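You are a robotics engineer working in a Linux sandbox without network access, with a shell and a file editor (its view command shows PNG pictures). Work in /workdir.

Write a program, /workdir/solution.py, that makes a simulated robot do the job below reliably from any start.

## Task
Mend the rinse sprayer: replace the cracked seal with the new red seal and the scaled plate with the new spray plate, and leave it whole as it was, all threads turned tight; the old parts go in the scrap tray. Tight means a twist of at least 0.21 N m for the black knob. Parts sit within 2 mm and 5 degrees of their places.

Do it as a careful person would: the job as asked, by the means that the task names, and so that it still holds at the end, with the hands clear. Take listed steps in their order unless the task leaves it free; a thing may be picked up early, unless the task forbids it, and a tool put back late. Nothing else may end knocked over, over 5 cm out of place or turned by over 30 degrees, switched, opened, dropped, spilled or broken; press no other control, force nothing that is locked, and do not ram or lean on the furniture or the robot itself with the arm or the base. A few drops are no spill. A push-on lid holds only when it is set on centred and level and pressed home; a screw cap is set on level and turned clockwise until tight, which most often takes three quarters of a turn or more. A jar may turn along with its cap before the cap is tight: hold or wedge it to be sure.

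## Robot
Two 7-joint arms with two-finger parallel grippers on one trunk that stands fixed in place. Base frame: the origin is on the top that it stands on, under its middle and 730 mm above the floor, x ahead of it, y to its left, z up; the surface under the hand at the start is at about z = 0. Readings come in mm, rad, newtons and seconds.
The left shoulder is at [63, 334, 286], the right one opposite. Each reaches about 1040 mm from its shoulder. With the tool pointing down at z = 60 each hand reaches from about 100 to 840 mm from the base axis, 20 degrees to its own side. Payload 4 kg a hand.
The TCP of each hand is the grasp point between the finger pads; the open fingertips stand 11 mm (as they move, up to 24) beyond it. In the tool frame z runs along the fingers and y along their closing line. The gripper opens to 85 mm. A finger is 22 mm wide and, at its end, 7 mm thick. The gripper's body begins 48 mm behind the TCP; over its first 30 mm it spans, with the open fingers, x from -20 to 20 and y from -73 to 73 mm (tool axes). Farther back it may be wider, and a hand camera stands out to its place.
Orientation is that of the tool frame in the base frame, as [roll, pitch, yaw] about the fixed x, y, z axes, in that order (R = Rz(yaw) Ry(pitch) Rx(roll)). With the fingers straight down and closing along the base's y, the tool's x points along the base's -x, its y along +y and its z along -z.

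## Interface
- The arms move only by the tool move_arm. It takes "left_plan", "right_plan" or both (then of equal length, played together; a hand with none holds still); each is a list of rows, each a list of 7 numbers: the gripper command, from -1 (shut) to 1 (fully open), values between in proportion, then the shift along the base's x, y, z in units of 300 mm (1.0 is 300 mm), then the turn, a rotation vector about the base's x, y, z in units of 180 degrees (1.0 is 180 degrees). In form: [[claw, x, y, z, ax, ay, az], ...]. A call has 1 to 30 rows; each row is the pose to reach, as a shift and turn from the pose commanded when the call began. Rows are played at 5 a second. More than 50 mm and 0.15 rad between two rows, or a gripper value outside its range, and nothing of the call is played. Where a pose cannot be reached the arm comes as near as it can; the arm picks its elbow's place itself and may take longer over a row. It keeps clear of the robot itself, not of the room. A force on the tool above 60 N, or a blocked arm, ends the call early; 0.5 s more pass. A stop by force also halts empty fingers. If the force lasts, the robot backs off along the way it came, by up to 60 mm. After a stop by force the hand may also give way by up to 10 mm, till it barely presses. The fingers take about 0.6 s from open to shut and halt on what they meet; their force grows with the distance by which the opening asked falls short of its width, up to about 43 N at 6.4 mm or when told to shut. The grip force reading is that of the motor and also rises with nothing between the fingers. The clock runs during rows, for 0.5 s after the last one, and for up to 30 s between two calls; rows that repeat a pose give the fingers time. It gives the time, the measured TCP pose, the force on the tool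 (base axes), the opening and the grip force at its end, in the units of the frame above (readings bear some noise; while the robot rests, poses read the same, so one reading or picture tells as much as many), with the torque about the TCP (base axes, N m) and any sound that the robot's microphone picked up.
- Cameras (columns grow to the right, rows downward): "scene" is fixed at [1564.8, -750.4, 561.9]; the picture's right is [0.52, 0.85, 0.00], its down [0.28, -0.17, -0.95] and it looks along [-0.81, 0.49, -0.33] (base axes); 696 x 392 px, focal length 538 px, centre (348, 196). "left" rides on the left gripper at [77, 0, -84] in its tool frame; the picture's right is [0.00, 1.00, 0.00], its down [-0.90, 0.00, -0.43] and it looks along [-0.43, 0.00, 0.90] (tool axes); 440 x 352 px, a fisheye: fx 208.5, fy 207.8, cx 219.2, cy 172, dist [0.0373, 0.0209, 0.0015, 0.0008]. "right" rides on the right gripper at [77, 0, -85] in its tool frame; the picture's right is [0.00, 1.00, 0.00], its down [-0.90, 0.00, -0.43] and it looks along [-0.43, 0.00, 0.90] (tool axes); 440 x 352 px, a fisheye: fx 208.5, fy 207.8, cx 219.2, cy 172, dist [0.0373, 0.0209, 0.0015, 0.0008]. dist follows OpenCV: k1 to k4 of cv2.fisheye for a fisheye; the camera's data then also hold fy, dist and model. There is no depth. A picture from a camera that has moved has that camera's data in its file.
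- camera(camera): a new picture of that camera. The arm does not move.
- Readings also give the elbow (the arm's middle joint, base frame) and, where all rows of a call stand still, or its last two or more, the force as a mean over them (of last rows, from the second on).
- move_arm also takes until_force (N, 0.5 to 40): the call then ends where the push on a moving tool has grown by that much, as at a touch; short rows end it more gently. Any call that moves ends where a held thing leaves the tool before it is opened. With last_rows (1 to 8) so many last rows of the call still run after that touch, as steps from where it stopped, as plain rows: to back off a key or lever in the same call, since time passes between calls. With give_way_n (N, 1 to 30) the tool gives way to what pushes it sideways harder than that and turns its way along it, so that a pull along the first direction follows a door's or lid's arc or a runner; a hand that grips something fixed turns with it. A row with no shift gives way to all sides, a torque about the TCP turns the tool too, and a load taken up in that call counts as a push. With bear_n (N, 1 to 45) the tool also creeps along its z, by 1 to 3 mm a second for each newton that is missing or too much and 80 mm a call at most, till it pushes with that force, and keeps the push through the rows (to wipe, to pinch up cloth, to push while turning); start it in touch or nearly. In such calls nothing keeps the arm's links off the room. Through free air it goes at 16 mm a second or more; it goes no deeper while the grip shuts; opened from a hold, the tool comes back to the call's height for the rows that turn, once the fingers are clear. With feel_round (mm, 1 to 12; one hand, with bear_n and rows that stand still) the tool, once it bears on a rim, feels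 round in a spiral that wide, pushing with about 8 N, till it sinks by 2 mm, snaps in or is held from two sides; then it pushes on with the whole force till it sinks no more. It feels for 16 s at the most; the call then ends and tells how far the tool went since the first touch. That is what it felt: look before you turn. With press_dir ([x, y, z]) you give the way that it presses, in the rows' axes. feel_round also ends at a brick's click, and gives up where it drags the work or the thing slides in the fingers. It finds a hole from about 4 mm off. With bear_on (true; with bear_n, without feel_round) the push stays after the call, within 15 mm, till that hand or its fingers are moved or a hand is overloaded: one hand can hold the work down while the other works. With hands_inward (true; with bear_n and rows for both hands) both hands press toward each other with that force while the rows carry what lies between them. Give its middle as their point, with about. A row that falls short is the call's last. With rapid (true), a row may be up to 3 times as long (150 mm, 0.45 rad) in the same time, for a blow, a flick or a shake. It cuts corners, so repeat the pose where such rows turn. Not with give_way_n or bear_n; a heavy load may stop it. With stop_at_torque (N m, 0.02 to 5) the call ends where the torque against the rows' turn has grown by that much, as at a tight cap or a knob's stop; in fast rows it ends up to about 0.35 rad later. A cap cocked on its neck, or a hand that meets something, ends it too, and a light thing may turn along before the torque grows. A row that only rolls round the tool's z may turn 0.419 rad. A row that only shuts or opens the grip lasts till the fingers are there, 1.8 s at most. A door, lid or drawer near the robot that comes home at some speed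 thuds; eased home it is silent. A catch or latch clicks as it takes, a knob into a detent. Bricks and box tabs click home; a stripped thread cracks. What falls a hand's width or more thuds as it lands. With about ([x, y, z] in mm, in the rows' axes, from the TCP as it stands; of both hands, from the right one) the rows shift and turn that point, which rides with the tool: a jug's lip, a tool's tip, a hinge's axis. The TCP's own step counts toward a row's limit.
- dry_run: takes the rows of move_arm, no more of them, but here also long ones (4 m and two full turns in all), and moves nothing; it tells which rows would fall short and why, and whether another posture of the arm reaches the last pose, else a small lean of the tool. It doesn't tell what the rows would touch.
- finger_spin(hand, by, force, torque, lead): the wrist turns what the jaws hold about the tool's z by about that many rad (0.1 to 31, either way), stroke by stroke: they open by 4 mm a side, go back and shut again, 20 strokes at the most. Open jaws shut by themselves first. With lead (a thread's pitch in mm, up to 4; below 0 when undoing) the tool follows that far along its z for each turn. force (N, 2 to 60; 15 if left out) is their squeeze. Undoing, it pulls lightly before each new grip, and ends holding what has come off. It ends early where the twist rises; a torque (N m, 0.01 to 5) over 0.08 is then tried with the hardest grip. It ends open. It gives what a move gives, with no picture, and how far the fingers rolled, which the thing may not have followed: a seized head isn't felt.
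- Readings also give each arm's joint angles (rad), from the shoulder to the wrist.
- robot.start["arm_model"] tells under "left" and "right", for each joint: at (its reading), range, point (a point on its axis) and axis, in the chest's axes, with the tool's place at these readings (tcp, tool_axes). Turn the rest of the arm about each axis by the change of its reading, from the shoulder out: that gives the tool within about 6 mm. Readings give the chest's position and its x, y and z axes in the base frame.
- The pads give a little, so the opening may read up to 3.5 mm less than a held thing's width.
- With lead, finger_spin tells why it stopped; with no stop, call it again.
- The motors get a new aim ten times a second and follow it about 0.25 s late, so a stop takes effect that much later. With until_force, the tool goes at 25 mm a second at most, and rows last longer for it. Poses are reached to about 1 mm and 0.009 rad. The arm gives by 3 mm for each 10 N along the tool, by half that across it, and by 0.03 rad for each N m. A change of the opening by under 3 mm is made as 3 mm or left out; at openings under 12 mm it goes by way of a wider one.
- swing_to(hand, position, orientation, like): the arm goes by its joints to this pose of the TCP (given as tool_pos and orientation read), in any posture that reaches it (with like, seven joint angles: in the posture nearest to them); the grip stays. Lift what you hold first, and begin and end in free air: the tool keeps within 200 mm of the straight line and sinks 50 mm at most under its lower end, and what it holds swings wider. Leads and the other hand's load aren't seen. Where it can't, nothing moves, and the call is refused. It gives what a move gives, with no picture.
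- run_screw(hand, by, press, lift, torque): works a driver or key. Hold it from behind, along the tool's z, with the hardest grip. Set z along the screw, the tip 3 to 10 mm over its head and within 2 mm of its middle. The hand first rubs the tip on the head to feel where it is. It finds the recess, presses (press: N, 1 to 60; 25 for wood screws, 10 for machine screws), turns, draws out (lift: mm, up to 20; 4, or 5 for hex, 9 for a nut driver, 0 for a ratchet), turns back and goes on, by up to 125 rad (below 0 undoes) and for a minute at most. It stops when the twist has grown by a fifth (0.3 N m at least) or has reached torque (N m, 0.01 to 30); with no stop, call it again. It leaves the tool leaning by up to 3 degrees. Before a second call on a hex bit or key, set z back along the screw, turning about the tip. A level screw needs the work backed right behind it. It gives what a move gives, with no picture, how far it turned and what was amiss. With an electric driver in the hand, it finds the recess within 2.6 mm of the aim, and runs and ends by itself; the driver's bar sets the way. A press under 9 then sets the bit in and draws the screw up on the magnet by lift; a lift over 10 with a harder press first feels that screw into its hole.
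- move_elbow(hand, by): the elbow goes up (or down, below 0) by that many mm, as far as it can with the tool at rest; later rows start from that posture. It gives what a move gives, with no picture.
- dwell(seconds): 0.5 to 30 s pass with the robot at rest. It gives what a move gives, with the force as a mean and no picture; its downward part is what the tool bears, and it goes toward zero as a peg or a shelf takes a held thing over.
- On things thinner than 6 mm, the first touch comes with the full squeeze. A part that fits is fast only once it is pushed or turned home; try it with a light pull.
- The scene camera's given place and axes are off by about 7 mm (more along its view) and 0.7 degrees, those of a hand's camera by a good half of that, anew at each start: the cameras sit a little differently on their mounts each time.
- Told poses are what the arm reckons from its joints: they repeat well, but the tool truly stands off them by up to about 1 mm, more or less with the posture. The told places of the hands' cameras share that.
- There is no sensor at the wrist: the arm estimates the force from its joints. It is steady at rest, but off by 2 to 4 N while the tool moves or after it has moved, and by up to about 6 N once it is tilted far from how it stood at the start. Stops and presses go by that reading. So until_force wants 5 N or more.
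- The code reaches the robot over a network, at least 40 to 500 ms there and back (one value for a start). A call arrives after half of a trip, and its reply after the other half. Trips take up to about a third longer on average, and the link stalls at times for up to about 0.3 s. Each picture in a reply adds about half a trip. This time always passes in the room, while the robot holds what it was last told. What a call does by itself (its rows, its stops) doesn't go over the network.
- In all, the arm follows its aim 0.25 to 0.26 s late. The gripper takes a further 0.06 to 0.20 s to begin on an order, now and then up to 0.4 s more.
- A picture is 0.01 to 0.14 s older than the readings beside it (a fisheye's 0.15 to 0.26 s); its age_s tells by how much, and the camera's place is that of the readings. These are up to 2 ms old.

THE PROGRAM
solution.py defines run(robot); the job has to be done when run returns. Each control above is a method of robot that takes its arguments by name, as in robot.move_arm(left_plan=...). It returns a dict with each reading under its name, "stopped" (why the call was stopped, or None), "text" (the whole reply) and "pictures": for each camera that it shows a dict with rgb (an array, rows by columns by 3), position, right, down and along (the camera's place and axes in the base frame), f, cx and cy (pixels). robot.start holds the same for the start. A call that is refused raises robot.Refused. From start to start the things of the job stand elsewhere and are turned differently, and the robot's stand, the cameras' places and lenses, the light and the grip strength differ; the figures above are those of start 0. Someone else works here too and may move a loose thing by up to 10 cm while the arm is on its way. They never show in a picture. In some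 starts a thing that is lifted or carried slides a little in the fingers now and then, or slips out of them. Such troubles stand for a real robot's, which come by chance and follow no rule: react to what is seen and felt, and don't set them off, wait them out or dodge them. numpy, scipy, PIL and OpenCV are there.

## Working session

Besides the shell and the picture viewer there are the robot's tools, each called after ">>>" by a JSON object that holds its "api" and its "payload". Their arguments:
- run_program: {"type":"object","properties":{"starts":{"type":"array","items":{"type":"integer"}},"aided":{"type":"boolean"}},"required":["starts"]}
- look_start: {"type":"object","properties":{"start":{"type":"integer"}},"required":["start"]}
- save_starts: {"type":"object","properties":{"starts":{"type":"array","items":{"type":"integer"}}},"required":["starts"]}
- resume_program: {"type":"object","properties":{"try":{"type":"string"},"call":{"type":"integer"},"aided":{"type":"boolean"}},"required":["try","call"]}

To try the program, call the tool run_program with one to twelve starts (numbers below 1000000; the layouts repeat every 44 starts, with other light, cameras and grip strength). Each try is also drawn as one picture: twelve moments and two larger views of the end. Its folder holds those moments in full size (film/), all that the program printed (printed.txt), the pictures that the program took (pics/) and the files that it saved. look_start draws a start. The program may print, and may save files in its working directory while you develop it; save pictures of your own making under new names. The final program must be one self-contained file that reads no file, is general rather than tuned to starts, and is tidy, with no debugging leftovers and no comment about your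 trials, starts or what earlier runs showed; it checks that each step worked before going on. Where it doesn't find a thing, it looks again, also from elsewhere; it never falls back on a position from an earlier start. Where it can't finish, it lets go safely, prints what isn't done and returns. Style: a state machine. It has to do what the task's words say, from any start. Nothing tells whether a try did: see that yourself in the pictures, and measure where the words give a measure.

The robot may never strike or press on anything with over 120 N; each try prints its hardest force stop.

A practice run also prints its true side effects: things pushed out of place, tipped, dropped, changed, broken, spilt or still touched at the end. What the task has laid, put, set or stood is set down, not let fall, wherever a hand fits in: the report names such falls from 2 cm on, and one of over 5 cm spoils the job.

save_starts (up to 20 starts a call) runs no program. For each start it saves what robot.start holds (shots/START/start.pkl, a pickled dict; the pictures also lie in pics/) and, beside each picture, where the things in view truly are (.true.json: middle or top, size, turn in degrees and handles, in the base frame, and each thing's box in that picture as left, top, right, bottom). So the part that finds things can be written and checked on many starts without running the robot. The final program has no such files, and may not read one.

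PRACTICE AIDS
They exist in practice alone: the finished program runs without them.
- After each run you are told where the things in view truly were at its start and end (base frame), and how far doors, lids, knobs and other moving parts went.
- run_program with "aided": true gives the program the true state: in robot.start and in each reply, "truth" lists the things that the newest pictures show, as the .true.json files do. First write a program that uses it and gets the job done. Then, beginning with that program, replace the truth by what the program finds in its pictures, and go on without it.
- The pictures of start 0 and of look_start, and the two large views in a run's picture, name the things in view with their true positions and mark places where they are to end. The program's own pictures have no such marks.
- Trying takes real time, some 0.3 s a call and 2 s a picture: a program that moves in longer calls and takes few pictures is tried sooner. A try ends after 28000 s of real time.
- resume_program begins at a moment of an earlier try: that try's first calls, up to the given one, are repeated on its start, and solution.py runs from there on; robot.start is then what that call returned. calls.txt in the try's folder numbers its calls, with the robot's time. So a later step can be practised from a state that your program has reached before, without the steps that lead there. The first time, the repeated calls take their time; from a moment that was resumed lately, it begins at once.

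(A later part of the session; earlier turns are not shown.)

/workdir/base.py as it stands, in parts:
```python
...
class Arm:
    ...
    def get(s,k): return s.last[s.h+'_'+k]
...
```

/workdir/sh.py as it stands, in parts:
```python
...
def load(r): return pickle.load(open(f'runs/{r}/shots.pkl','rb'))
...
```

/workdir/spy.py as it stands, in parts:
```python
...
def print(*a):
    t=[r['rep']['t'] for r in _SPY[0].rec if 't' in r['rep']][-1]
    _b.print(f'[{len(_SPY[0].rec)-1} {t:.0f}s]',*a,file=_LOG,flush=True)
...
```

```bash
cd /workdir; cat > an2.py <<'E'
import pickle,sys,numpy as np
names=['red seal','spray plate','scrap tray','blue guard ring','black knob']
for s in sys.argv[1:]:
    rec=pickle.load(open(f'runs/{s}/rec.pkl','rb'))
    last={}
    print('==',s)
    for n in ['red seal','spray plate','scrap tray','leaflet','scaled plate','cracked seal']:
        out=[]
        for i,r in enumerate(rec):
            for t in r['rep'].get('truth') or []:
                if n in t['name']:
                    c=t.get('centre') or t.get('top')
                    if n not in last or np.linalg.norm(np.array(c)-last[n])>2.5:
                        last[n]=np.array(c)
                        if c[2]<45 or not out: out.append(f"{i}:{tuple(int(x) for x in c)}")
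        print('  ',n,' '.join(out))
    print('  stops',[(i,r['rep']['stopped'][25:70]) for i,r in enumerate(rec) if r['rep'].get('stopped') and 'as much as' not in r['rep']['stopped']])
E
python3 an2.py $(ls runs | grep 011_)
```

```text
== 011_start45
   red seal 0:(588, 109, 13) 128:(587, 110, 43)
   spray plate 0:(429, 148, 14) 153:(429, 148, 44)
   scrap tray 0:(890, 200, 12) 2:(890, 200, 21) 3:(890, 200, 12) 3:(890, 200, 21) 4:(890, 200, 12) 4:(890, 200, 21) 5:(890, 200, 12) 5:(890, 200, 21) 6:(890, 200, 12) 6:(890, 200, 21) 7:(890, 200, 12) 7:(890, 200, 21) 8:(890, 200, 12) 8:(890, 200, 21) 9:(890, 200, 12) 9:(890, 200, 21) 10:(890, 200, 12) 10:(890, 200, 21) 11:(890, 200, 12) 11:(890, 200, 21) 12:(890, 200, 12) 12:(890, 200, 21) 13:(890, 200, 12) 13:(890, 200, 21) 14:(890, 200, 12) 14:(890, 200, 21) 15:(890, 200, 12) 15:(890, 200, 21) 16:(890, 200, 12) 16:(890, 200, 21) 17:(890, 200, 12) 17:(890, 200, 21) 18:(890, 200, 12) 18:(890, 200, 21) 19:(890, 200, 12) 19:(890, 200, 21) 20:(890, 200, 12) 20:(890, 200, 21) 21:(890, 200, 12) 21:(890, 200, 21) 22:(890, 200, 12) 22:(890, 200, 21) 23:(890, 200, 12) 23:(890, 200, 21) 24:(890, 200, 12) 24:(890, 200, 21) 25:(890, 200, 12) 25:(890, 200, 21) 26:(890, 200, 12) 26:(890, 200, 21) 27:(890, 200, 12) 27:(890, 200, 21) 28:(890, 200, 12) 28:(890, 200, 21) 29:(890, 200, 12) 29:(890, 200, 21) 30:(890, 200, 12) 30:(890, 200, 21) 31:(890, 200, 12) 31:(890, 200, 21) 32:(890, 200, 12) 32:(890, 200, 21) 33:(890, 200, 12) 33:(890, 200, 21) 34:(890, 200, 12) 34:(890, 200, 21) 35:(890, 200, 12) 35:(890, 200, 21) 36:(890, 200, 12) 36:(890, 200, 21) 37:(890, 200, 12) 37:(890, 200, 21) 38:(890, 200, 12) 38:(890, 200, 21) 39:(890, 200, 12) 39:(890, 200, 21) 40:(890, 200, 12) 40:(890, 200, 21) 41:(890, 200, 12) 41:(890, 200, 21) 42:(890,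 200, 12) 42:(890, 200, 21) 43:(890, 200, 12) 43:(890, 200, 21) 44:(890, 200, 12) 44:(890, 200, 21) 45:(890, 200, 12) 45:(890, 200, 21) 46:(890, 200, 12) 46:(890, 200, 21) 47:(890, 200, 12) 47:(890, 200, 21) 48:(890, 200, 12) 48:(890, 200, 21) 49:(890, 200, 12) 49:(890, 200, 21) 50:(890, 200, 12) 50:(890, 200, 21) 51:(890, 200, 12) 51:(890, 200, 21) 52:(890, 200, 12) 53:(890, 200, 21) 54:(890, 200, 12) 54:(890, 200, 21) 55:(890, 200, 12) 55:(890, 200, 21) 56:(890, 200, 12) 56:(890, 200, 21) 57:(890, 200, 12) 57:(890, 200, 21) 58:(890, 200, 12) 58:(890, 200, 21) 59:(890, 200, 12) 59:(890, 200, 21) 60:(890, 200, 12) 61:(890, 200, 21) 62:(890, 200, 12) 62:(890, 200, 21) 63:(890, 200, 12) 63:(890, 200, 21) 64:(890, 200, 12) 64:(890, 200, 21) 65:(890, 200, 12) 65:(890, 200, 21) 66:(890, 200, 12) 66:(890, 200, 21) 67:(890, 200, 12) 67:(890, 200, 21) 68:(890, 200, 12) 68:(890, 200, 21) 69:(890, 200, 12) 69:(890, 200, 21) 70:(890, 200, 12) 70:(890, 200, 21) 71:(890, 200, 12) 80:(890, 200, 21) 81:(890, 200, 12) 81:(890, 200, 21) 82:(890, 200, 12) 82:(890, 200, 21) 83:(890, 200, 12) 83:(890, 200, 21) 84:(890, 200, 12) 84:(890, 200, 21) 85:(890, 200, 12) 85:(890, 200, 21) 86:(890, 200, 12) 86:(890, 200, 21) 87:(890, 200, 12) 87:(890, 200, 21) 88:(890, 200, 12) 88:(890, 200, 21) 89:(890, 200, 12) 89:(890, 200, 21) 90:(890, 200, 12) 90:(890, 200, 21) 91:(890, 200, 12) 91:(890, 200, 21) 92:(890, 200, 12) 92:(890, 200, 21) 93:(890, 200, 12) 93:(890, 200, 21) 94:(890, 200, 12) 94:(890, 200, 21) 95:(890, 200, 12) 95:(890, 200, 21) 96:(890, 200, 12) 96:(890, 200, 21) 97:(890, 200, 12) 97:(890, 200, 21) 98:(890, 200, 12) 98:(890, 200, 21) 99:(890, 200, 12) 99:(890, 200, 21) 100:(890, 200, 12) 100:(890, 200, 21) 101:(890, 200, 12) 101:(890, 200, 21) 102:(890, 200, 12) 102:(890, 200, 21) 103:(890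, 200, 12) 103:(890, 200, 21) 104:(890, 200, 12) 104:(890, 200, 21) 105:(890, 200, 12) 105:(890, 200, 21) 106:(890, 200, 12) 106:(890, 200, 21) 107:(890, 200, 12) 107:(890, 200, 21) 108:(890, 200, 12) 108:(890, 200, 21) 109:(890, 200, 12) 109:(890, 200, 21) 110:(890, 200, 12) 110:(890, 200, 21) 111:(890, 200, 12) 111:(890, 200, 21) 112:(890, 200, 12) 112:(890, 200, 21) 113:(890, 200, 12) 113:(890, 200, 21) 114:(890, 200, 12) 114:(890, 200, 21) 115:(890, 200, 12) 115:(890, 200, 21) 116:(890, 200, 12) 116:(890, 200, 21) 117:(890, 200, 12) 117:(890, 200, 21) 118:(890, 200, 12) 118:(890, 200, 21) 119:(890, 200, 12) 119:(890, 200, 21) 120:(890, 200, 12) 120:(890, 200, 21) 121:(890, 200, 12) 121:(890, 200, 21) 122:(890, 200, 12) 122:(890, 200, 21) 123:(890, 200, 12) 123:(890, 200, 21) 124:(890, 200, 12) 124:(890, 200, 21) 125:(890, 200, 12) 125:(890, 200, 21) 126:(890, 200, 12) 126:(890, 200, 21) 127:(890, 200, 12) 127:(890, 200, 21) 128:(890, 200, 12) 128:(890, 200, 21) 129:(890, 200, 12) 129:(890, 200, 21) 130:(890, 200, 12) 130:(890, 200, 21) 131:(890, 200, 12) 131:(890, 200, 21) 132:(890, 200, 12) 132:(890, 200, 21) 133:(890, 200, 12) 133:(890, 200, 21) 134:(890, 200, 12) 134:(890, 200, 21) 135:(890, 200, 12) 135:(890, 200, 21) 136:(890, 200, 12) 136:(890, 200, 21) 137:(890, 200, 12) 137:(890, 200, 21) 138:(890, 200, 12) 138:(890, 200, 21) 139:(890, 200, 12) 139:(890, 200, 21) 140:(890, 200, 12) 140:(890, 200, 21) 141:(890, 200, 12) 141:(890, 200, 21) 142:(890, 200, 12) 142:(890, 200, 21) 143:(890, 200, 12) 143:(890, 200, 21) 144:(890, 200, 12) 144:(890, 200, 21) 145:(890, 200, 12) 156:(890, 200, 21) 157:(890, 200, 12) 157:(890, 200, 21) 158:(890, 200, 12) 158:(890, 200, 21) 159:(890, 200, 12) 159:(890, 200, 21) 160:(890, 200, 12) 160:(890, 200, 21) 161:(890, 200, 12) 161:(890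, 200, 21) 162:(890, 200, 12) 162:(890, 200, 21) 163:(890, 200, 12) 163:(890, 200, 21) 164:(890, 200, 12) 164:(890, 200, 21) 165:(890, 200, 12) 165:(890, 200, 21) 166:(890, 200, 12) 166:(890, 200, 21) 167:(890, 200, 12) 167:(890, 200, 21) 168:(890, 200, 12) 168:(890, 200, 21) 169:(890, 200, 12) 180:(890, 200, 21) 181:(890, 200, 12) 181:(890, 200, 21) 182:(890, 200, 12) 182:(890, 200, 21) 183:(890, 200, 12) 183:(890, 200, 21) 184:(890, 200, 12) 184:(890, 200, 21) 185:(890, 200, 12) 185:(890, 200, 21) 186:(890, 200, 12) 186:(890, 200, 21) 187:(890, 200, 12) 187:(890, 200, 21) 188:(890, 200, 12) 188:(890, 200, 21) 189:(890, 200, 12) 189:(890, 200, 21) 190:(890, 200, 12) 190:(890, 200, 21) 191:(890, 200, 12) 191:(890, 200, 21) 192:(890, 200, 12) 192:(890, 200, 21) 193:(890, 200, 12) 193:(890, 200, 21) 194:(890, 200, 12) 194:(890, 200, 21) 195:(890, 200, 12) 195:(890, 200, 21) 196:(890, 200, 12) 196:(890, 200, 21) 197:(890, 200, 12) 197:(890, 200, 21) 198:(890, 200, 12) 198:(890, 200, 21) 199:(890, 200, 12) 199:(890, 200, 21) 200:(890, 200, 12) 200:(890, 200, 21) 201:(890, 200, 12) 201:(890, 200, 21) 202:(890, 200, 12) 202:(890, 200, 21) 203:(890, 200, 12) 204:(890, 200, 21) 205:(890, 200, 12) 205:(890, 200, 21) 206:(890, 200, 12) 206:(890, 200, 21) 207:(890, 200, 12) 207:(890, 200, 21) 208:(890, 200, 12) 208:(890, 200, 21) 209:(890, 200, 12) 209:(890, 200, 21) 210:(890, 200, 12) 210:(890, 200, 21) 211:(890, 200, 12) 211:(890, 200, 21) 212:(890, 200, 12) 212:(890, 200, 21)
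   leaflet 0:(525, -133, 133)
   scaled plate 0:(630, 267, 129) 93:(844, 184, 32) 94:(845, 184, 20) 114:(841, 182, 18)
   cracked seal 0:(630, 267, 118) 112:(887, 216, 30) 113:(890, 215, 21) 114:(889, 215, 17)
  stops []
== 011_start48
   red seal 0:(724, 80, 13) 128:(724, 81, 42)
   spray plate 0:(638, 201, 14) 152:(637, 201, 43)
   scrap tray 0:(283, -129, 12) 0:(283, -129, 21) 1:(283, -129, 12) 2:(283, -129, 21) 3:(283, -129, 12) 3:(283, -129, 21) 4:(283, -129, 12) 4:(283, -129, 21) 5:(283, -129, 12) 5:(283, -129, 21) 6:(283, -129, 12) 6:(283, -129, 21) 7:(283, -129, 12) 7:(283, -129, 21) 8:(283, -129, 12) 8:(283, -129, 21) 9:(283, -129, 12) 9:(283, -129, 21) 10:(283, -129, 12) 10:(283, -129, 21) 11:(283, -129, 12) 11:(283, -129, 21) 12:(283, -129, 12) 12:(283, -129, 21) 13:(283, -129, 12) 13:(283, -129, 21) 14:(283, -129, 12) 14:(283, -129, 21) 15:(283, -129, 12) 15:(283, -129, 21) 16:(283, -129, 12) 16:(283, -129, 21) 17:(283, -129, 12) 17:(283, -129, 21) 18:(283, -129, 12) 18:(283, -129, 21) 19:(283, -129, 12) 19:(283, -129, 21) 20:(283, -129, 12) 20:(283, -129, 21) 21:(283, -129, 12) 21:(283, -129, 21) 22:(283, -129, 12) 22:(283, -129, 21) 23:(283, -129, 12) 23:(283, -129, 21) 24:(283, -129, 12) 24:(283, -129, 21) 25:(283, -129, 12) 25:(283, -129, 21) 26:(283, -129, 12) 26:(283, -129, 21) 27:(283, -129, 12) 27:(283, -129, 21) 28:(283, -129, 12) 28:(283, -129, 21) 29:(283, -129, 12) 29:(283, -129, 21) 30:(283, -129, 12) 30:(283, -129, 21) 31:(283, -129, 12) 31:(283, -129, 21) 32:(283, -129, 12) 32:(283, -129, 21) 33:(283, -129, 12) 33:(283, -129, 21) 34:(283, -129, 12) 34:(283, -129, 21) 35:(283, -129, 12) 35:(283, -129, 21) 36:(283, -129, 12) 36:(283, -129, 21) 37:(283, -129, 12) 37:(283, -129, 21) 38:(283, -129, 12) 38:(283, -129, 21) 39:(283, -129, 12) 39:(283,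 -129, 21) 40:(283, -129, 12) 40:(283, -129, 21) 41:(283, -129, 12) 41:(283, -129, 21) 42:(283, -129, 12) 42:(283, -129, 21) 43:(283, -129, 12) 43:(283, -129, 21) 44:(283, -129, 12) 44:(283, -129, 21) 45:(283, -129, 12) 45:(283, -129, 21) 46:(283, -129, 12) 46:(283, -129, 21) 47:(283, -129, 12) 47:(283, -129, 21) 48:(283, -129, 12) 48:(283, -129, 21) 49:(283, -129, 12) 49:(283, -129, 21) 50:(283, -129, 12) 50:(283, -129, 21) 51:(283, -129, 12) 51:(283, -129, 21) 52:(283, -129, 12) 52:(283, -129, 21) 53:(283, -129, 12) 53:(283, -129, 21) 54:(283, -129, 12) 54:(283, -129, 21) 55:(283, -129, 12) 55:(283, -129, 21) 56:(283, -129, 12) 56:(283, -129, 21) 57:(283, -129, 12) 57:(283, -129, 21) 58:(283, -129, 12) 58:(283, -129, 21) 59:(283, -129, 12) 59:(283, -129, 21) 60:(283, -129, 12) 60:(283, -129, 21) 61:(283, -129, 12) 61:(283, -129, 21) 62:(283, -129, 12) 62:(283, -129, 21) 63:(283, -129, 12) 63:(283, -129, 21) 64:(283, -129, 12) 64:(283, -129, 21) 65:(283, -129, 12) 65:(283, -129, 21) 66:(283, -129, 12) 66:(283, -129, 21) 67:(283, -129, 12) 67:(283, -129, 21) 68:(283, -129, 12) 68:(283, -129, 21) 69:(283, -129, 12) 69:(283, -129, 21) 70:(283, -129, 12) 70:(283, -129, 21) 71:(283, -129, 12) 72:(283, -129, 21) 73:(283, -129, 12) 73:(283, -129, 21) 74:(283, -129, 12) 74:(283, -129, 21) 75:(283, -129, 12) 75:(283, -129, 21) 76:(283, -129, 12) 76:(283, -129, 21) 77:(283, -129, 12) 77:(283, -129, 21) 78:(283, -129, 12) 78:(283, -129, 21) 79:(283, -129, 12) 80:(283, -129, 21) 81:(283, -129, 12) 81:(283, -129, 21) 82:(283, -129, 12) 82:(283, -129, 21) 83:(283, -129, 12) 83:(283, -129, 21) 84:(283, -129, 12) 84:(283, -129, 21) 85:(283, -129, 12) 85:(283, -129, 21) 86:(283, -129, 12) 86:(283, -129, 21) 87:(283, -129, 12) 87:(283, -129, 21) 88:(283, -129, 12) 88:(283, -129, 21) 89:(283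, -129, 12) 89:(283, -129, 21) 90:(283, -129, 12) 90:(283, -129, 21) 91:(283, -129, 12) 91:(283, -129, 21) 92:(283, -129, 12) 92:(283, -129, 21) 93:(283, -129, 12) 93:(283, -129, 21) 94:(283, -129, 12) 94:(283, -129, 21) 95:(286, -127, 12) 95:(286, -127, 21) 96:(286, -127, 12) 96:(286, -127, 21) 97:(286, -127, 12) 97:(286, -127, 21) 98:(286, -127, 12) 98:(286, -127, 21) 99:(286, -127, 12) 99:(286, -127, 21) 100:(286, -127, 12) 100:(286, -127, 21) 101:(286, -127, 12) 101:(286, -127, 21) 102:(286, -127, 12) 102:(286, -127, 21) 103:(286, -127, 12) 103:(286, -127, 21) 104:(286, -127, 12) 104:(286, -127, 21) 105:(286, -127, 12) 105:(286, -127, 21) 106:(286, -127, 12) 106:(286, -127, 21) 107:(286, -127, 12) 107:(286, -127, 21) 108:(286, -127, 12) 108:(286, -127, 21) 109:(286, -127, 12) 109:(286, -127, 21) 110:(286, -127, 12) 110:(286, -127, 21) 111:(286, -127, 12) 111:(286, -127, 21) 112:(286, -127, 12) 112:(286, -127, 21) 113:(286, -127, 12) 113:(286, -127, 21) 114:(286, -127, 12) 114:(286, -127, 21) 115:(286, -127, 12) 115:(286, -127, 21) 116:(286, -127, 12) 116:(286, -127, 21) 117:(286, -127, 12) 117:(286, -127, 21) 118:(286, -127, 12) 118:(286, -127, 21) 119:(286, -127, 12) 119:(286, -127, 21) 120:(286, -127, 12) 131:(286, -127, 21) 132:(286, -127, 12) 132:(286, -127, 21) 133:(286, -127, 12) 133:(286, -127, 21) 134:(286, -127, 12) 134:(286, -127, 21) 135:(286, -127, 12) 135:(286, -127, 21) 136:(286, -127, 12) 136:(286, -127, 21) 137:(286, -127, 12) 137:(286, -127, 21) 138:(286, -127, 12) 138:(286, -127, 21) 139:(286, -127, 12) 139:(286, -127, 21) 140:(286, -127, 12) 140:(286, -127, 21) 141:(286, -127, 12) 141:(286, -127, 21) 142:(286, -127, 12) 142:(286, -127, 21) 143:(286, -127, 12) 143:(286, -127, 21) 144:(286, -127, 12) 144:(286, -127, 21) 145:(286, -127, 12) 145:(286,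 -127, 21) 146:(286, -127, 12) 155:(286, -127, 21) 156:(286, -127, 12) 156:(286, -127, 21) 157:(286, -127, 12) 157:(286, -127, 21) 158:(286, -127, 12) 158:(286, -127, 21) 159:(286, -127, 12) 159:(286, -127, 21) 160:(286, -127, 12) 160:(286, -127, 21) 161:(286, -127, 12) 161:(286, -127, 21) 162:(286, -127, 12) 162:(286, -127, 21) 163:(286, -127, 12) 163:(286, -127, 21) 164:(286, -127, 12) 164:(286, -127, 21) 165:(286, -127, 12) 165:(286, -127, 21) 166:(286, -127, 12) 166:(286, -127, 21) 167:(286, -127, 12) 167:(286, -127, 21) 168:(286, -127, 12) 168:(286, -127, 21) 169:(286, -127, 12) 169:(286, -127, 21) 170:(286, -127, 12) 170:(286, -127, 21) 171:(286, -127, 12) 171:(286, -127, 21) 172:(286, -127, 12) 172:(286, -127, 21) 173:(286, -127, 12) 173:(286, -127, 21) 174:(286, -127, 12) 174:(286, -127, 21) 175:(286, -127, 12) 175:(286, -127, 21) 176:(286, -127, 12) 176:(286, -127, 21) 177:(286, -127, 12) 177:(286, -127, 21) 178:(286, -127, 12) 179:(286, -127, 21) 180:(286, -127, 12) 180:(286, -127, 21) 181:(286, -127, 12) 181:(286, -127, 21) 182:(286, -127, 12) 182:(286, -127, 21) 183:(286, -127, 12) 183:(286, -127, 21) 184:(286, -127, 12) 184:(286, -127, 21) 185:(286, -127, 12) 185:(286, -127, 21) 186:(286, -127, 12) 186:(286, -127, 21) 187:(286, -127, 12) 187:(286, -127, 21) 188:(286, -127, 12) 188:(286, -127, 21) 189:(286, -127, 12) 189:(286, -127, 21) 190:(286, -127, 12) 190:(286, -127, 21) 191:(286, -127, 12) 191:(286, -127, 21) 192:(286, -127, 12) 192:(286, -127, 21) 193:(286, -127, 12) 193:(286, -127, 21) 194:(286, -127, 12) 194:(286, -127, 21) 195:(286, -127, 12) 195:(286, -127, 21) 196:(286, -127, 12) 196:(286, -127, 21) 197:(286, -127, 12) 197:(286, -127, 21) 198:(286, -127, 12) 198:(286, -127, 21) 199:(286, -127, 12) 199:(286, -127, 21) 200:(286, -127, 12) 200:(286,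 -127, 21) 201:(286, -127, 12) 201:(286, -127, 21) 202:(286, -127, 12) 202:(286, -127, 21) 203:(286, -127, 12) 203:(286, -127, 21) 204:(286, -127, 12) 204:(286, -127, 21) 205:(286, -127, 12) 205:(286, -127, 21) 206:(286, -127, 12) 206:(286, -127, 21) 207:(286, -127, 12) 207:(286, -127, 21) 208:(286, -127, 12) 208:(286, -127, 21) 209:(286, -127, 12) 209:(286, -127, 21) 210:(286, -127, 12) 210:(286, -127, 21) 211:(286, -127, 12) 211:(286, -127, 21)
   leaflet 0:(325, 342, 133) 94:(57, -311, -207) 95:(57, -311, -207) 112:(57, -311, -207)
   scaled plate 0:(515, 58, 129) 93:(301, -87, 27) 94:(301, -87, 18) 95:(304, -85, 18)
   cracked seal 0:(515, 58, 118) 112:(298, -135, 23) 113:(298, -135, 17)
  stops []
== 011_start49
   red seal 0:(654, 140, 13) 127:(655, 141, 42)
   spray plate 0:(413, 132, 14) 151:(414, 131, 44)
   scrap tray 0:(500, -290, 12) 0:(500, -290, 21) 1:(500, -290, 12) 2:(500, -290, 21) 3:(500, -290, 12) 3:(500, -290, 21) 4:(500, -290, 12) 4:(500, -290, 21) 5:(500, -290, 12) 5:(500, -290, 21) 6:(500, -290, 12) 6:(500, -290, 21) 7:(500, -290, 12) 7:(500, -290, 21) 8:(500, -290, 12) 8:(500, -290, 21) 9:(500, -290, 12) 11:(500, -290, 21) 12:(500, -290, 12) 12:(500, -290, 21) 13:(500, -290, 12) 13:(500, -290, 21) 14:(500, -290, 12) 14:(500, -290, 21) 15:(500, -290, 12) 15:(500, -290, 21) 16:(500, -290, 12) 16:(500, -290, 21) 17:(500, -290, 12) 17:(500, -290, 21) 18:(500, -290, 12) 18:(500, -290, 21) 19:(500, -290, 12) 19:(500, -290, 21) 20:(500, -290, 12) 20:(500, -290, 21) 21:(500, -290, 12) 21:(500, -290, 21) 22:(500, -290, 12) 22:(500, -290, 21) 23:(500, -290, 12) 23:(500, -290, 21) 24:(500, -290, 12) 24:(500, -290, 21) 25:(500, -290, 12) 25:(500, -290, 21) 26:(500, -290, 12) 26:(500, -290, 21) 27:(500, -290, 12) 27:(500, -290, 21) 28:(500, -290, 12) 28:(500,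 -290, 21) 29:(500, -290, 12) 29:(500, -290, 21) 30:(500, -290, 12) 30:(500, -290, 21) 31:(500, -290, 12) 31:(500, -290, 21) 32:(500, -290, 12) 32:(500, -290, 21) 33:(500, -290, 12) 33:(500, -290, 21) 34:(500, -290, 12) 34:(500, -290, 21) 35:(500, -290, 12) 35:(500, -290, 21) 36:(500, -290, 12) 36:(500, -290, 21) 37:(500, -290, 12) 37:(500, -290, 21) 38:(500, -290, 12) 38:(500, -290, 21) 39:(500, -290, 12) 39:(500, -290, 21) 40:(500, -290, 12) 40:(500, -290, 21) 41:(500, -290, 12) 41:(500, -290, 21) 42:(500, -290, 12) 42:(500, -290, 21) 43:(500, -290, 12) 43:(500, -290, 21) 44:(500, -290, 12) 44:(500, -290, 21) 45:(500, -290, 12) 45:(500, -290, 21) 46:(500, -290, 12) 46:(500, -290, 21) 47:(500, -290, 12) 47:(500, -290, 21) 48:(500, -290, 12) 48:(500, -290, 21) 49:(500, -290, 12) 49:(500, -290, 21) 50:(500, -290, 12) 50:(500, -290, 21) 51:(500, -290, 12) 51:(500, -290, 21) 52:(500, -290, 12) 52:(500, -290, 21) 53:(500, -290, 12) 53:(500, -290, 21) 54:(500, -290, 12) 54:(500, -290, 21) 55:(500, -290, 12) 55:(500, -290, 21) 56:(500, -290, 12) 56:(500, -290, 21) 57:(500, -290, 12) 57:(500, -290, 21) 58:(500, -290, 12) 58:(500, -290, 21) 59:(500, -290, 12) 59:(500, -290, 21) 60:(500, -290, 12) 60:(500, -290, 21) 61:(500, -290, 12) 61:(500, -290, 21) 62:(500, -290, 12) 62:(500, -290, 21) 63:(500, -290, 12) 63:(500, -290, 21) 64:(500, -290, 12) 64:(500, -290, 21) 65:(500, -290, 12) 65:(500, -290, 21) 66:(500, -290, 12) 66:(500, -290, 21) 67:(500, -290, 12) 67:(500, -290, 21) 68:(500, -290, 12) 68:(500, -290, 21) 69:(500, -290, 12) 69:(500, -290, 21) 70:(500, -290, 12) 71:(500, -290, 21) 72:(500, -290, 12) 72:(500, -290, 21) 73:(500, -290, 12) 73:(500, -290, 21) 74:(500, -290, 12) 74:(500, -290, 21) 75:(500, -290, 12) 75:(500, -290, 21) 76:(500, -290, 12) 76:(500, -290, 21) 77:(500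, -290, 12) 77:(500, -290, 21) 78:(500, -290, 12) 79:(500, -290, 21) 80:(500, -290, 12) 80:(500, -290, 21) 81:(500, -290, 12) 81:(500, -290, 21) 82:(500, -290, 12) 82:(500, -290, 21) 83:(500, -290, 12) 83:(500, -290, 21) 84:(500, -290, 12) 84:(500, -290, 21) 85:(500, -290, 12) 85:(500, -290, 21) 86:(500, -290, 12) 86:(500, -290, 21) 87:(500, -290, 12) 87:(500, -290, 21) 88:(500, -290, 12) 88:(500, -290, 21) 89:(500, -290, 12) 89:(500, -290, 21) 90:(500, -290, 12) 90:(500, -290, 21) 91:(500, -290, 12) 91:(500, -290, 21) 92:(500, -290, 12) 92:(500, -290, 21) 93:(500, -290, 12) 93:(500, -290, 21) 94:(500, -290, 12) 94:(500, -290, 21) 95:(500, -290, 12) 95:(500, -290, 21) 96:(500, -290, 12) 96:(500, -290, 21) 97:(500, -290, 12) 97:(500, -290, 21) 98:(500, -290, 12) 98:(500, -290, 21) 99:(500, -290, 12) 99:(500, -290, 21) 100:(500, -290, 12) 100:(500, -290, 21) 101:(500, -290, 12) 101:(500, -290, 21) 102:(500, -290, 12) 102:(500, -290, 21) 103:(500, -290, 12) 103:(500, -290, 21) 104:(500, -290, 12) 104:(500, -290, 21) 105:(500, -290, 12) 105:(500, -290, 21) 106:(500, -290, 12) 106:(500, -290, 21) 107:(500, -290, 12) 107:(500, -290, 21) 108:(500, -290, 12) 108:(500, -290, 21) 109:(500, -290, 12) 109:(500, -290, 21) 110:(500, -290, 12) 110:(500, -290, 21) 111:(500, -290, 12) 111:(500, -290, 21) 112:(500, -290, 12) 112:(500, -290, 21) 113:(500, -290, 12) 113:(500, -290, 21) 114:(500, -290, 12) 114:(500, -290, 21) 115:(500, -290, 12) 115:(500, -290, 21) 116:(500, -290, 12) 116:(500, -290, 21) 117:(500, -290, 12) 117:(500, -290, 21) 118:(500, -290, 12) 118:(500, -290, 21) 119:(500, -290, 12) 130:(500, -290, 21) 131:(500, -290, 12) 131:(500, -290, 21) 132:(500, -290, 12) 132:(500, -290, 21) 133:(500, -290, 12) 133:(500, -290, 21) 134:(500, -290, 12) 134:(500, -290, 21) 135:(500, -290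, 12) 135:(500, -290, 21) 136:(500, -290, 12) 136:(500, -290, 21) 137:(500, -290, 12) 137:(500, -290, 21) 138:(500, -290, 12) 138:(500, -290, 21) 139:(500, -290, 12) 139:(500, -290, 21) 140:(500, -290, 12) 140:(500, -290, 21) 141:(500, -290, 12) 141:(500, -290, 21) 142:(500, -290, 12) 142:(500, -290, 21) 143:(500, -290, 12) 143:(500, -290, 21) 144:(500, -290, 12) 144:(500, -290, 21) 145:(500, -290, 12) 145:(500, -290, 21) 146:(500, -290, 12) 146:(500, -290, 21) 147:(500, -290, 12) 147:(500, -290, 21) 148:(500, -290, 12) 148:(500, -290, 21) 149:(500, -290, 12) 149:(500, -290, 21) 150:(500, -290, 12) 150:(500, -290, 21) 151:(500, -290, 12) 151:(500, -290, 21) 152:(500, -290, 12) 152:(500, -290, 21) 153:(500, -290, 12) 154:(500, -290, 21) 155:(500, -290, 12) 155:(500, -290, 21) 156:(500, -290, 12) 156:(500, -290, 21) 157:(500, -290, 12) 157:(500, -290, 21) 158:(500, -290, 12) 158:(500, -290, 21) 159:(500, -290, 12) 159:(500, -290, 21) 160:(500, -290, 12) 160:(500, -290, 21) 161:(500, -290, 12) 161:(500, -290, 21) 162:(500, -290, 12) 162:(500, -290, 21) 163:(500, -290, 12) 163:(500, -290, 21) 164:(500, -290, 12) 164:(500, -290, 21) 165:(500, -290, 12) 165:(500, -290, 21) 166:(500, -290, 12) 166:(500, -290, 21) 167:(500, -290, 12) 167:(500, -290, 21) 168:(500, -290, 12) 168:(500, -290, 21) 169:(500, -290, 12) 169:(500, -290, 21) 170:(500, -290, 12) 170:(500, -290, 21) 171:(500, -290, 12) 171:(500, -290, 21) 172:(500, -290, 12) 172:(500, -290, 21) 173:(500, -290, 12) 173:(500, -290, 21) 174:(500, -290, 12) 174:(500, -290, 21) 175:(500, -290, 12) 175:(500, -290, 21) 176:(500, -290, 12) 176:(500, -290, 21) 177:(500, -290, 12) 178:(500, -290, 21) 179:(500, -290, 12) 179:(500, -290, 21) 180:(500, -290, 12) 180:(500, -290, 21) 181:(500, -290, 12) 181:(500, -290, 21) 182:(500, -290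, 12) 182:(500, -290, 21) 183:(500, -290, 12) 183:(500, -290, 21) 184:(500, -290, 12) 184:(500, -290, 21) 185:(500, -290, 12) 185:(500, -290, 21) 186:(500, -290, 12) 186:(500, -290, 21) 187:(500, -290, 12) 187:(500, -290, 21) 188:(500, -290, 12) 188:(500, -290, 21) 189:(500, -290, 12) 189:(500, -290, 21) 190:(500, -290, 12) 190:(500, -290, 21) 191:(500, -290, 12) 191:(500, -290, 21) 192:(500, -290, 12) 192:(500, -290, 21) 193:(500, -290, 12) 193:(500, -290, 21) 194:(500, -290, 12) 194:(500, -290, 21) 195:(500, -290, 12) 195:(500, -290, 21) 196:(500, -290, 12) 196:(500, -290, 21) 197:(500, -290, 12) 197:(500, -290, 21) 198:(500, -290, 12) 198:(500, -290, 21) 199:(500, -290, 12) 199:(500, -290, 21) 200:(500, -290, 12) 200:(500, -290, 21) 201:(500, -290, 12) 201:(500, -290, 21) 202:(500, -290, 12) 202:(500, -290, 21) 203:(500, -290, 12) 203:(500, -290, 21) 204:(500, -290, 12) 204:(500, -290, 21) 205:(500, -290, 12) 205:(500, -290, 21) 206:(500, -290, 12) 206:(500, -290, 21) 207:(500, -290, 12) 207:(500, -290, 21) 208:(500, -290, 12) 208:(500, -290, 21) 209:(500, -290, 12) 209:(500, -290, 21) 210:(500, -290, 12) 210:(500, -290, 21) 211:(500, -290, 12) 211:(500, -290, 21) 212:(500, -290, 12) 212:(500, -290, 21)
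< truncated lines 21-92 >
...:(335, -195, 12) 8:(335, -195, 21) 9:(335, -195, 12) 9:(335, -195, 21) 10:(335, -195, 12) 10:(335, -195, 21) 11:(335, -195, 12) 11:(335, -195, 21) 12:(335, -195, 12) 12:(335, -195, 21) 13:(335, -195, 12) 13:(335, -195, 21) 14:(335, -195, 12) 14:(335, -195, 21) 15:(335, -195, 12) 15:(335, -195, 21) 16:(335, -195, 12) 16:(335, -195, 21) 17:(335, -195, 12) 17:(335, -195, 21) 18:(335, -195, 12) 18:(335, -195, 21) 19:(335, -195, 12) 19:(335, -195, 21) 20:(335, -195, 12) 20:(335, -195, 21) 21:(335, -195, 12) 21:(335, -195, 21) 22:(335, -195, 12) 22:(335, -195, 21) 23:(335, -195, 12) 23:(335, -195, 21) 24:(335, -195, 12) 24:(335, -195, 21) 25:(335, -195, 12) 25:(335, -195, 21) 26:(335, -195, 12) 26:(335, -195, 21) 27:(335, -195, 12) 27:(335, -195, 21) 28:(335, -195, 12) 28:(335, -195, 21) 29:(335, -195, 12) 29:(335, -195, 21) 30:(335, -195, 12) 30:(335, -195, 21) 31:(335, -195, 12) 31:(335, -195, 21) 32:(335, -195, 12) 32:(335, -195, 21) 33:(335, -195, 12) 33:(335, -195, 21) 34:(335, -195, 12) 34:(335, -195, 21) 35:(335, -195, 12) 35:(335, -195, 21) 36:(335, -195, 12) 36:(335, -195, 21) 37:(335, -195, 12) 37:(335, -195, 21) 38:(335, -195, 12) 38:(335, -195, 21) 39:(335, -195, 12) 39:(335, -195, 21) 40:(335, -195, 12) 40:(335, -195, 21) 41:(335, -195, 12) 41:(335, -195, 21) 42:(335, -195, 12) 42:(335, -195, 21) 43:(335, -195, 12) 43:(335, -195, 21) 44:(335, -195, 12) 44:(335, -195, 21) 45:(335, -195, 12) 45:(335, -195, 21) 46:(335, -195, 12) 46:(335, -195, 21) 47:(335, -195, 12) 47:(335, -195, 21) 48:(335, -195, 12) 48:(335, -195, 21) 49:(335, -195, 12) 49:(335, -195, 21) 50:(335, -195, 12) 50:(335, -195, 21) 51:(335, -195, 12) 51:(335, -195, 21) 52:(335, -195, 12) 52:(335, -195, 21) 53:(335, -195, 12) 53:(335, -195, 21) 54:(335, -195, 12) 54:(335, -195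, 21) 55:(335, -195, 12) 55:(335, -195, 21) 56:(335, -195, 12) 56:(335, -195, 21) 57:(335, -195, 12) 57:(335, -195, 21) 58:(335, -195, 12) 58:(335, -195, 21) 59:(335, -195, 12) 59:(335, -195, 21) 60:(335, -195, 12) 60:(335, -195, 21) 61:(335, -195, 12) 61:(335, -195, 21) 62:(335, -195, 12) 62:(335, -195, 21) 63:(335, -195, 12) 63:(335, -195, 21) 64:(335, -195, 12) 64:(335, -195, 21) 65:(335, -195, 12) 65:(335, -195, 21) 66:(335, -195, 12) 66:(335, -195, 21) 67:(335, -195, 12) 67:(335, -195, 21) 68:(335, -195, 12) 68:(335, -195, 21) 69:(335, -195, 12) 69:(335, -195, 21) 70:(335, -195, 12) 70:(335, -195, 21) 71:(335, -195, 12) 71:(335, -195, 21) 72:(335, -195, 12) 72:(335, -195, 21) 73:(335, -195, 12) 73:(335, -195, 21) 74:(335, -195, 12) 74:(335, -195, 21) 75:(335, -195, 12) 75:(335, -195, 21) 76:(335, -195, 12) 76:(335, -195, 21) 77:(335, -195, 12) 77:(335, -195, 21) 78:(335, -195, 12) 78:(335, -195, 21) 79:(335, -195, 12) 79:(335, -195, 21) 80:(335, -195, 12) 80:(335, -195, 21) 81:(335, -195, 12) 81:(335, -195, 21) 82:(335, -195, 12) 82:(335, -195, 21) 83:(335, -195, 12) 83:(335, -195, 21) 84:(335, -195, 12) 84:(335, -195, 21) 85:(335, -195, 12) 85:(335, -195, 21) 86:(335, -195, 12) 86:(335, -195, 21) 87:(335, -195, 12) 87:(335, -195, 21) 88:(335, -195, 12) 88:(335, -195, 21) 89:(335, -195, 12) 89:(335, -195, 21) 90:(335, -195, 12) 90:(335, -195, 21) 91:(335, -195, 12) 91:(335, -195, 21) 92:(335, -195, 12) 92:(335, -195, 21) 93:(335, -195, 12) 93:(335, -195, 21) 94:(335, -195, 12) 94:(335, -195, 21) 95:(335, -195, 12) 95:(335, -195, 21) 96:(335, -195, 12) 96:(335, -195, 21) 97:(335, -195, 12) 97:(335, -195, 21) 98:(335, -195, 12) 98:(335, -195, 21) 99:(335, -195, 12) 99:(335, -195, 21) 100:(335, -195, 12) 100:(335, -195, 21) 101:(335, -195, 12) 101:(335, -195, 21) 102:(335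, -195, 12) 102:(335, -195, 21) 103:(335, -195, 12) 103:(335, -195, 21) 104:(335, -195, 12) 104:(335, -195, 21) 105:(335, -195, 12) 105:(335, -195, 21) 106:(335, -195, 12) 106:(335, -195, 21) 107:(335, -195, 12) 107:(335, -195, 21) 108:(335, -195, 12) 108:(335, -195, 21) 109:(335, -195, 12) 109:(335, -195, 21) 110:(335, -195, 12) 110:(335, -195, 21) 111:(335, -195, 12) 111:(335, -195, 21) 112:(335, -195, 12) 112:(335, -195, 21) 113:(335, -195, 12) 113:(335, -195, 21) 114:(335, -195, 12) 114:(335, -195, 21) 115:(335, -195, 12) 115:(335, -195, 21) 116:(335, -195, 12) 116:(335, -195, 21) 117:(335, -195, 12) 117:(335, -195, 21) 118:(335, -195, 12) 118:(335, -195, 21) 119:(335, -195, 12) 119:(335, -195, 21) 120:(335, -195, 12) 120:(335, -195, 21) 121:(335, -195, 12) 121:(335, -195, 21) 122:(335, -195, 12) 123:(335, -195, 21) 124:(335, -195, 12) 124:(335, -195, 21) 125:(335, -195, 12) 126:(335, -195, 21) 127:(335, -195, 12) 127:(335, -195, 21) 128:(335, -195, 12) 131:(335, -195, 21) 132:(335, -195, 12) 132:(335, -195, 21) 133:(335, -195, 12) 133:(335, -195, 21) 134:(335, -195, 12) 134:(335, -195, 21) 135:(335, -195, 12) 135:(335, -195, 21) 136:(335, -195, 12) 136:(335, -195, 21) 137:(335, -195, 12) 137:(335, -195, 21) 138:(335, -195, 12) 138:(335, -195, 21) 139:(335, -195, 12) 139:(335, -195, 21) 140:(335, -195, 12) 140:(335, -195, 21) 141:(335, -195, 12) 141:(335, -195, 21) 142:(335, -195, 12) 142:(335, -195, 21) 143:(335, -195, 12) 143:(335, -195, 21) 144:(335, -195, 12) 144:(335, -195, 21) 145:(335, -195, 12) 145:(335, -195, 21) 146:(335, -195, 12) 146:(335, -195, 21) 147:(335, -195, 12) 154:(335, -195, 21) 155:(335, -195, 12) 155:(335, -195, 21) 156:(335, -195, 12) 156:(335, -195, 21) 157:(335, -195, 12) 157:(335, -195, 21) 158:(335, -195, 12) 158:(335, -195, 21) 159:(335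, -195, 12) 159:(335, -195, 21) 160:(335, -195, 12) 160:(335, -195, 21) 161:(335, -195, 12) 161:(335, -195, 21) 162:(335, -195, 12) 162:(335, -195, 21) 163:(335, -195, 12) 163:(335, -195, 21) 164:(335, -195, 12) 164:(335, -195, 21) 165:(335, -195, 12) 165:(335, -195, 21) 166:(335, -195, 12) 166:(335, -195, 21) 167:(335, -195, 12) 167:(335, -195, 21) 168:(335, -195, 12) 168:(335, -195, 21) 169:(335, -195, 12) 169:(335, -195, 21) 170:(335, -195, 12) 170:(335, -195, 21) 171:(335, -195, 12) 171:(335, -195, 21) 172:(335, -195, 12) 172:(335, -195, 21) 173:(335, -195, 12) 173:(335, -195, 21) 174:(335, -195, 12) 174:(335, -195, 21) 175:(335, -195, 12) 175:(335, -195, 21) 176:(335, -195, 12) 176:(335, -195, 21) 177:(335, -195, 12) 177:(335, -195, 21) 178:(335, -195, 12) 178:(335, -195, 21) 179:(335, -195, 12) 179:(335, -195, 21) 180:(335, -195, 12) 180:(335, -195, 21) 181:(335, -195, 12) 181:(335, -195, 21) 182:(335, -195, 12) 182:(335, -195, 21) 183:(335, -195, 12) 183:(335, -195, 21) 184:(335, -195, 12) 184:(335, -195, 21) 185:(335, -195, 12) 185:(335, -195, 21) 186:(335, -195, 12) 186:(335, -195, 21) 187:(335, -195, 12) 187:(335, -195, 21) 188:(335, -195, 12) 188:(335, -195, 21) 189:(335, -195, 12) 189:(335, -195, 21) 190:(335, -195, 12) 190:(335, -195, 21) 191:(335, -195, 12) 191:(335, -195, 21) 192:(335, -195, 12) 192:(335, -195, 21) 193:(335, -195, 12) 193:(335, -195, 21) 194:(335, -195, 12) 194:(335, -195, 21) 195:(335, -195, 12) 195:(335, -195, 21) 196:(335, -195, 12) 196:(335, -195, 21) 197:(335, -195, 12) 197:(335, -195, 21) 198:(335, -195, 12) 198:(335, -195, 21) 199:(335, -195, 12) 199:(335, -195, 21) 200:(335, -195, 12) 200:(335, -195, 21) 201:(335, -195, 12) 201:(335, -195, 21) 202:(335, -195, 12) 202:(335, -195, 21) 203:(335, -195, 12) 203:(335, -195, 21) 204:(335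, -195, 12) 204:(335, -195, 21) 205:(335, -195, 12) 205:(335, -195, 21) 206:(335, -195, 12) 206:(335, -195, 21) 207:(335, -195, 12) 207:(335, -195, 21) 208:(335, -195, 12) 208:(335, -195, 21) 209:(335, -195, 12) 209:(335, -195, 21) 210:(335, -195, 12) 210:(335, -195, 21) 211:(335, -195, 12) 211:(335, -195, 21)
   leaflet 0:(536, 133, 133)
   scaled plate 0:(609, -131, 129) 93:(294, -179, 27) 94:(294, -179, 18) 114:(286, -171, 18)
   cracked seal 0:(609, -131, 118) 112:(334, -210, 22) 114:(333, -211, 17)
  stops []
```

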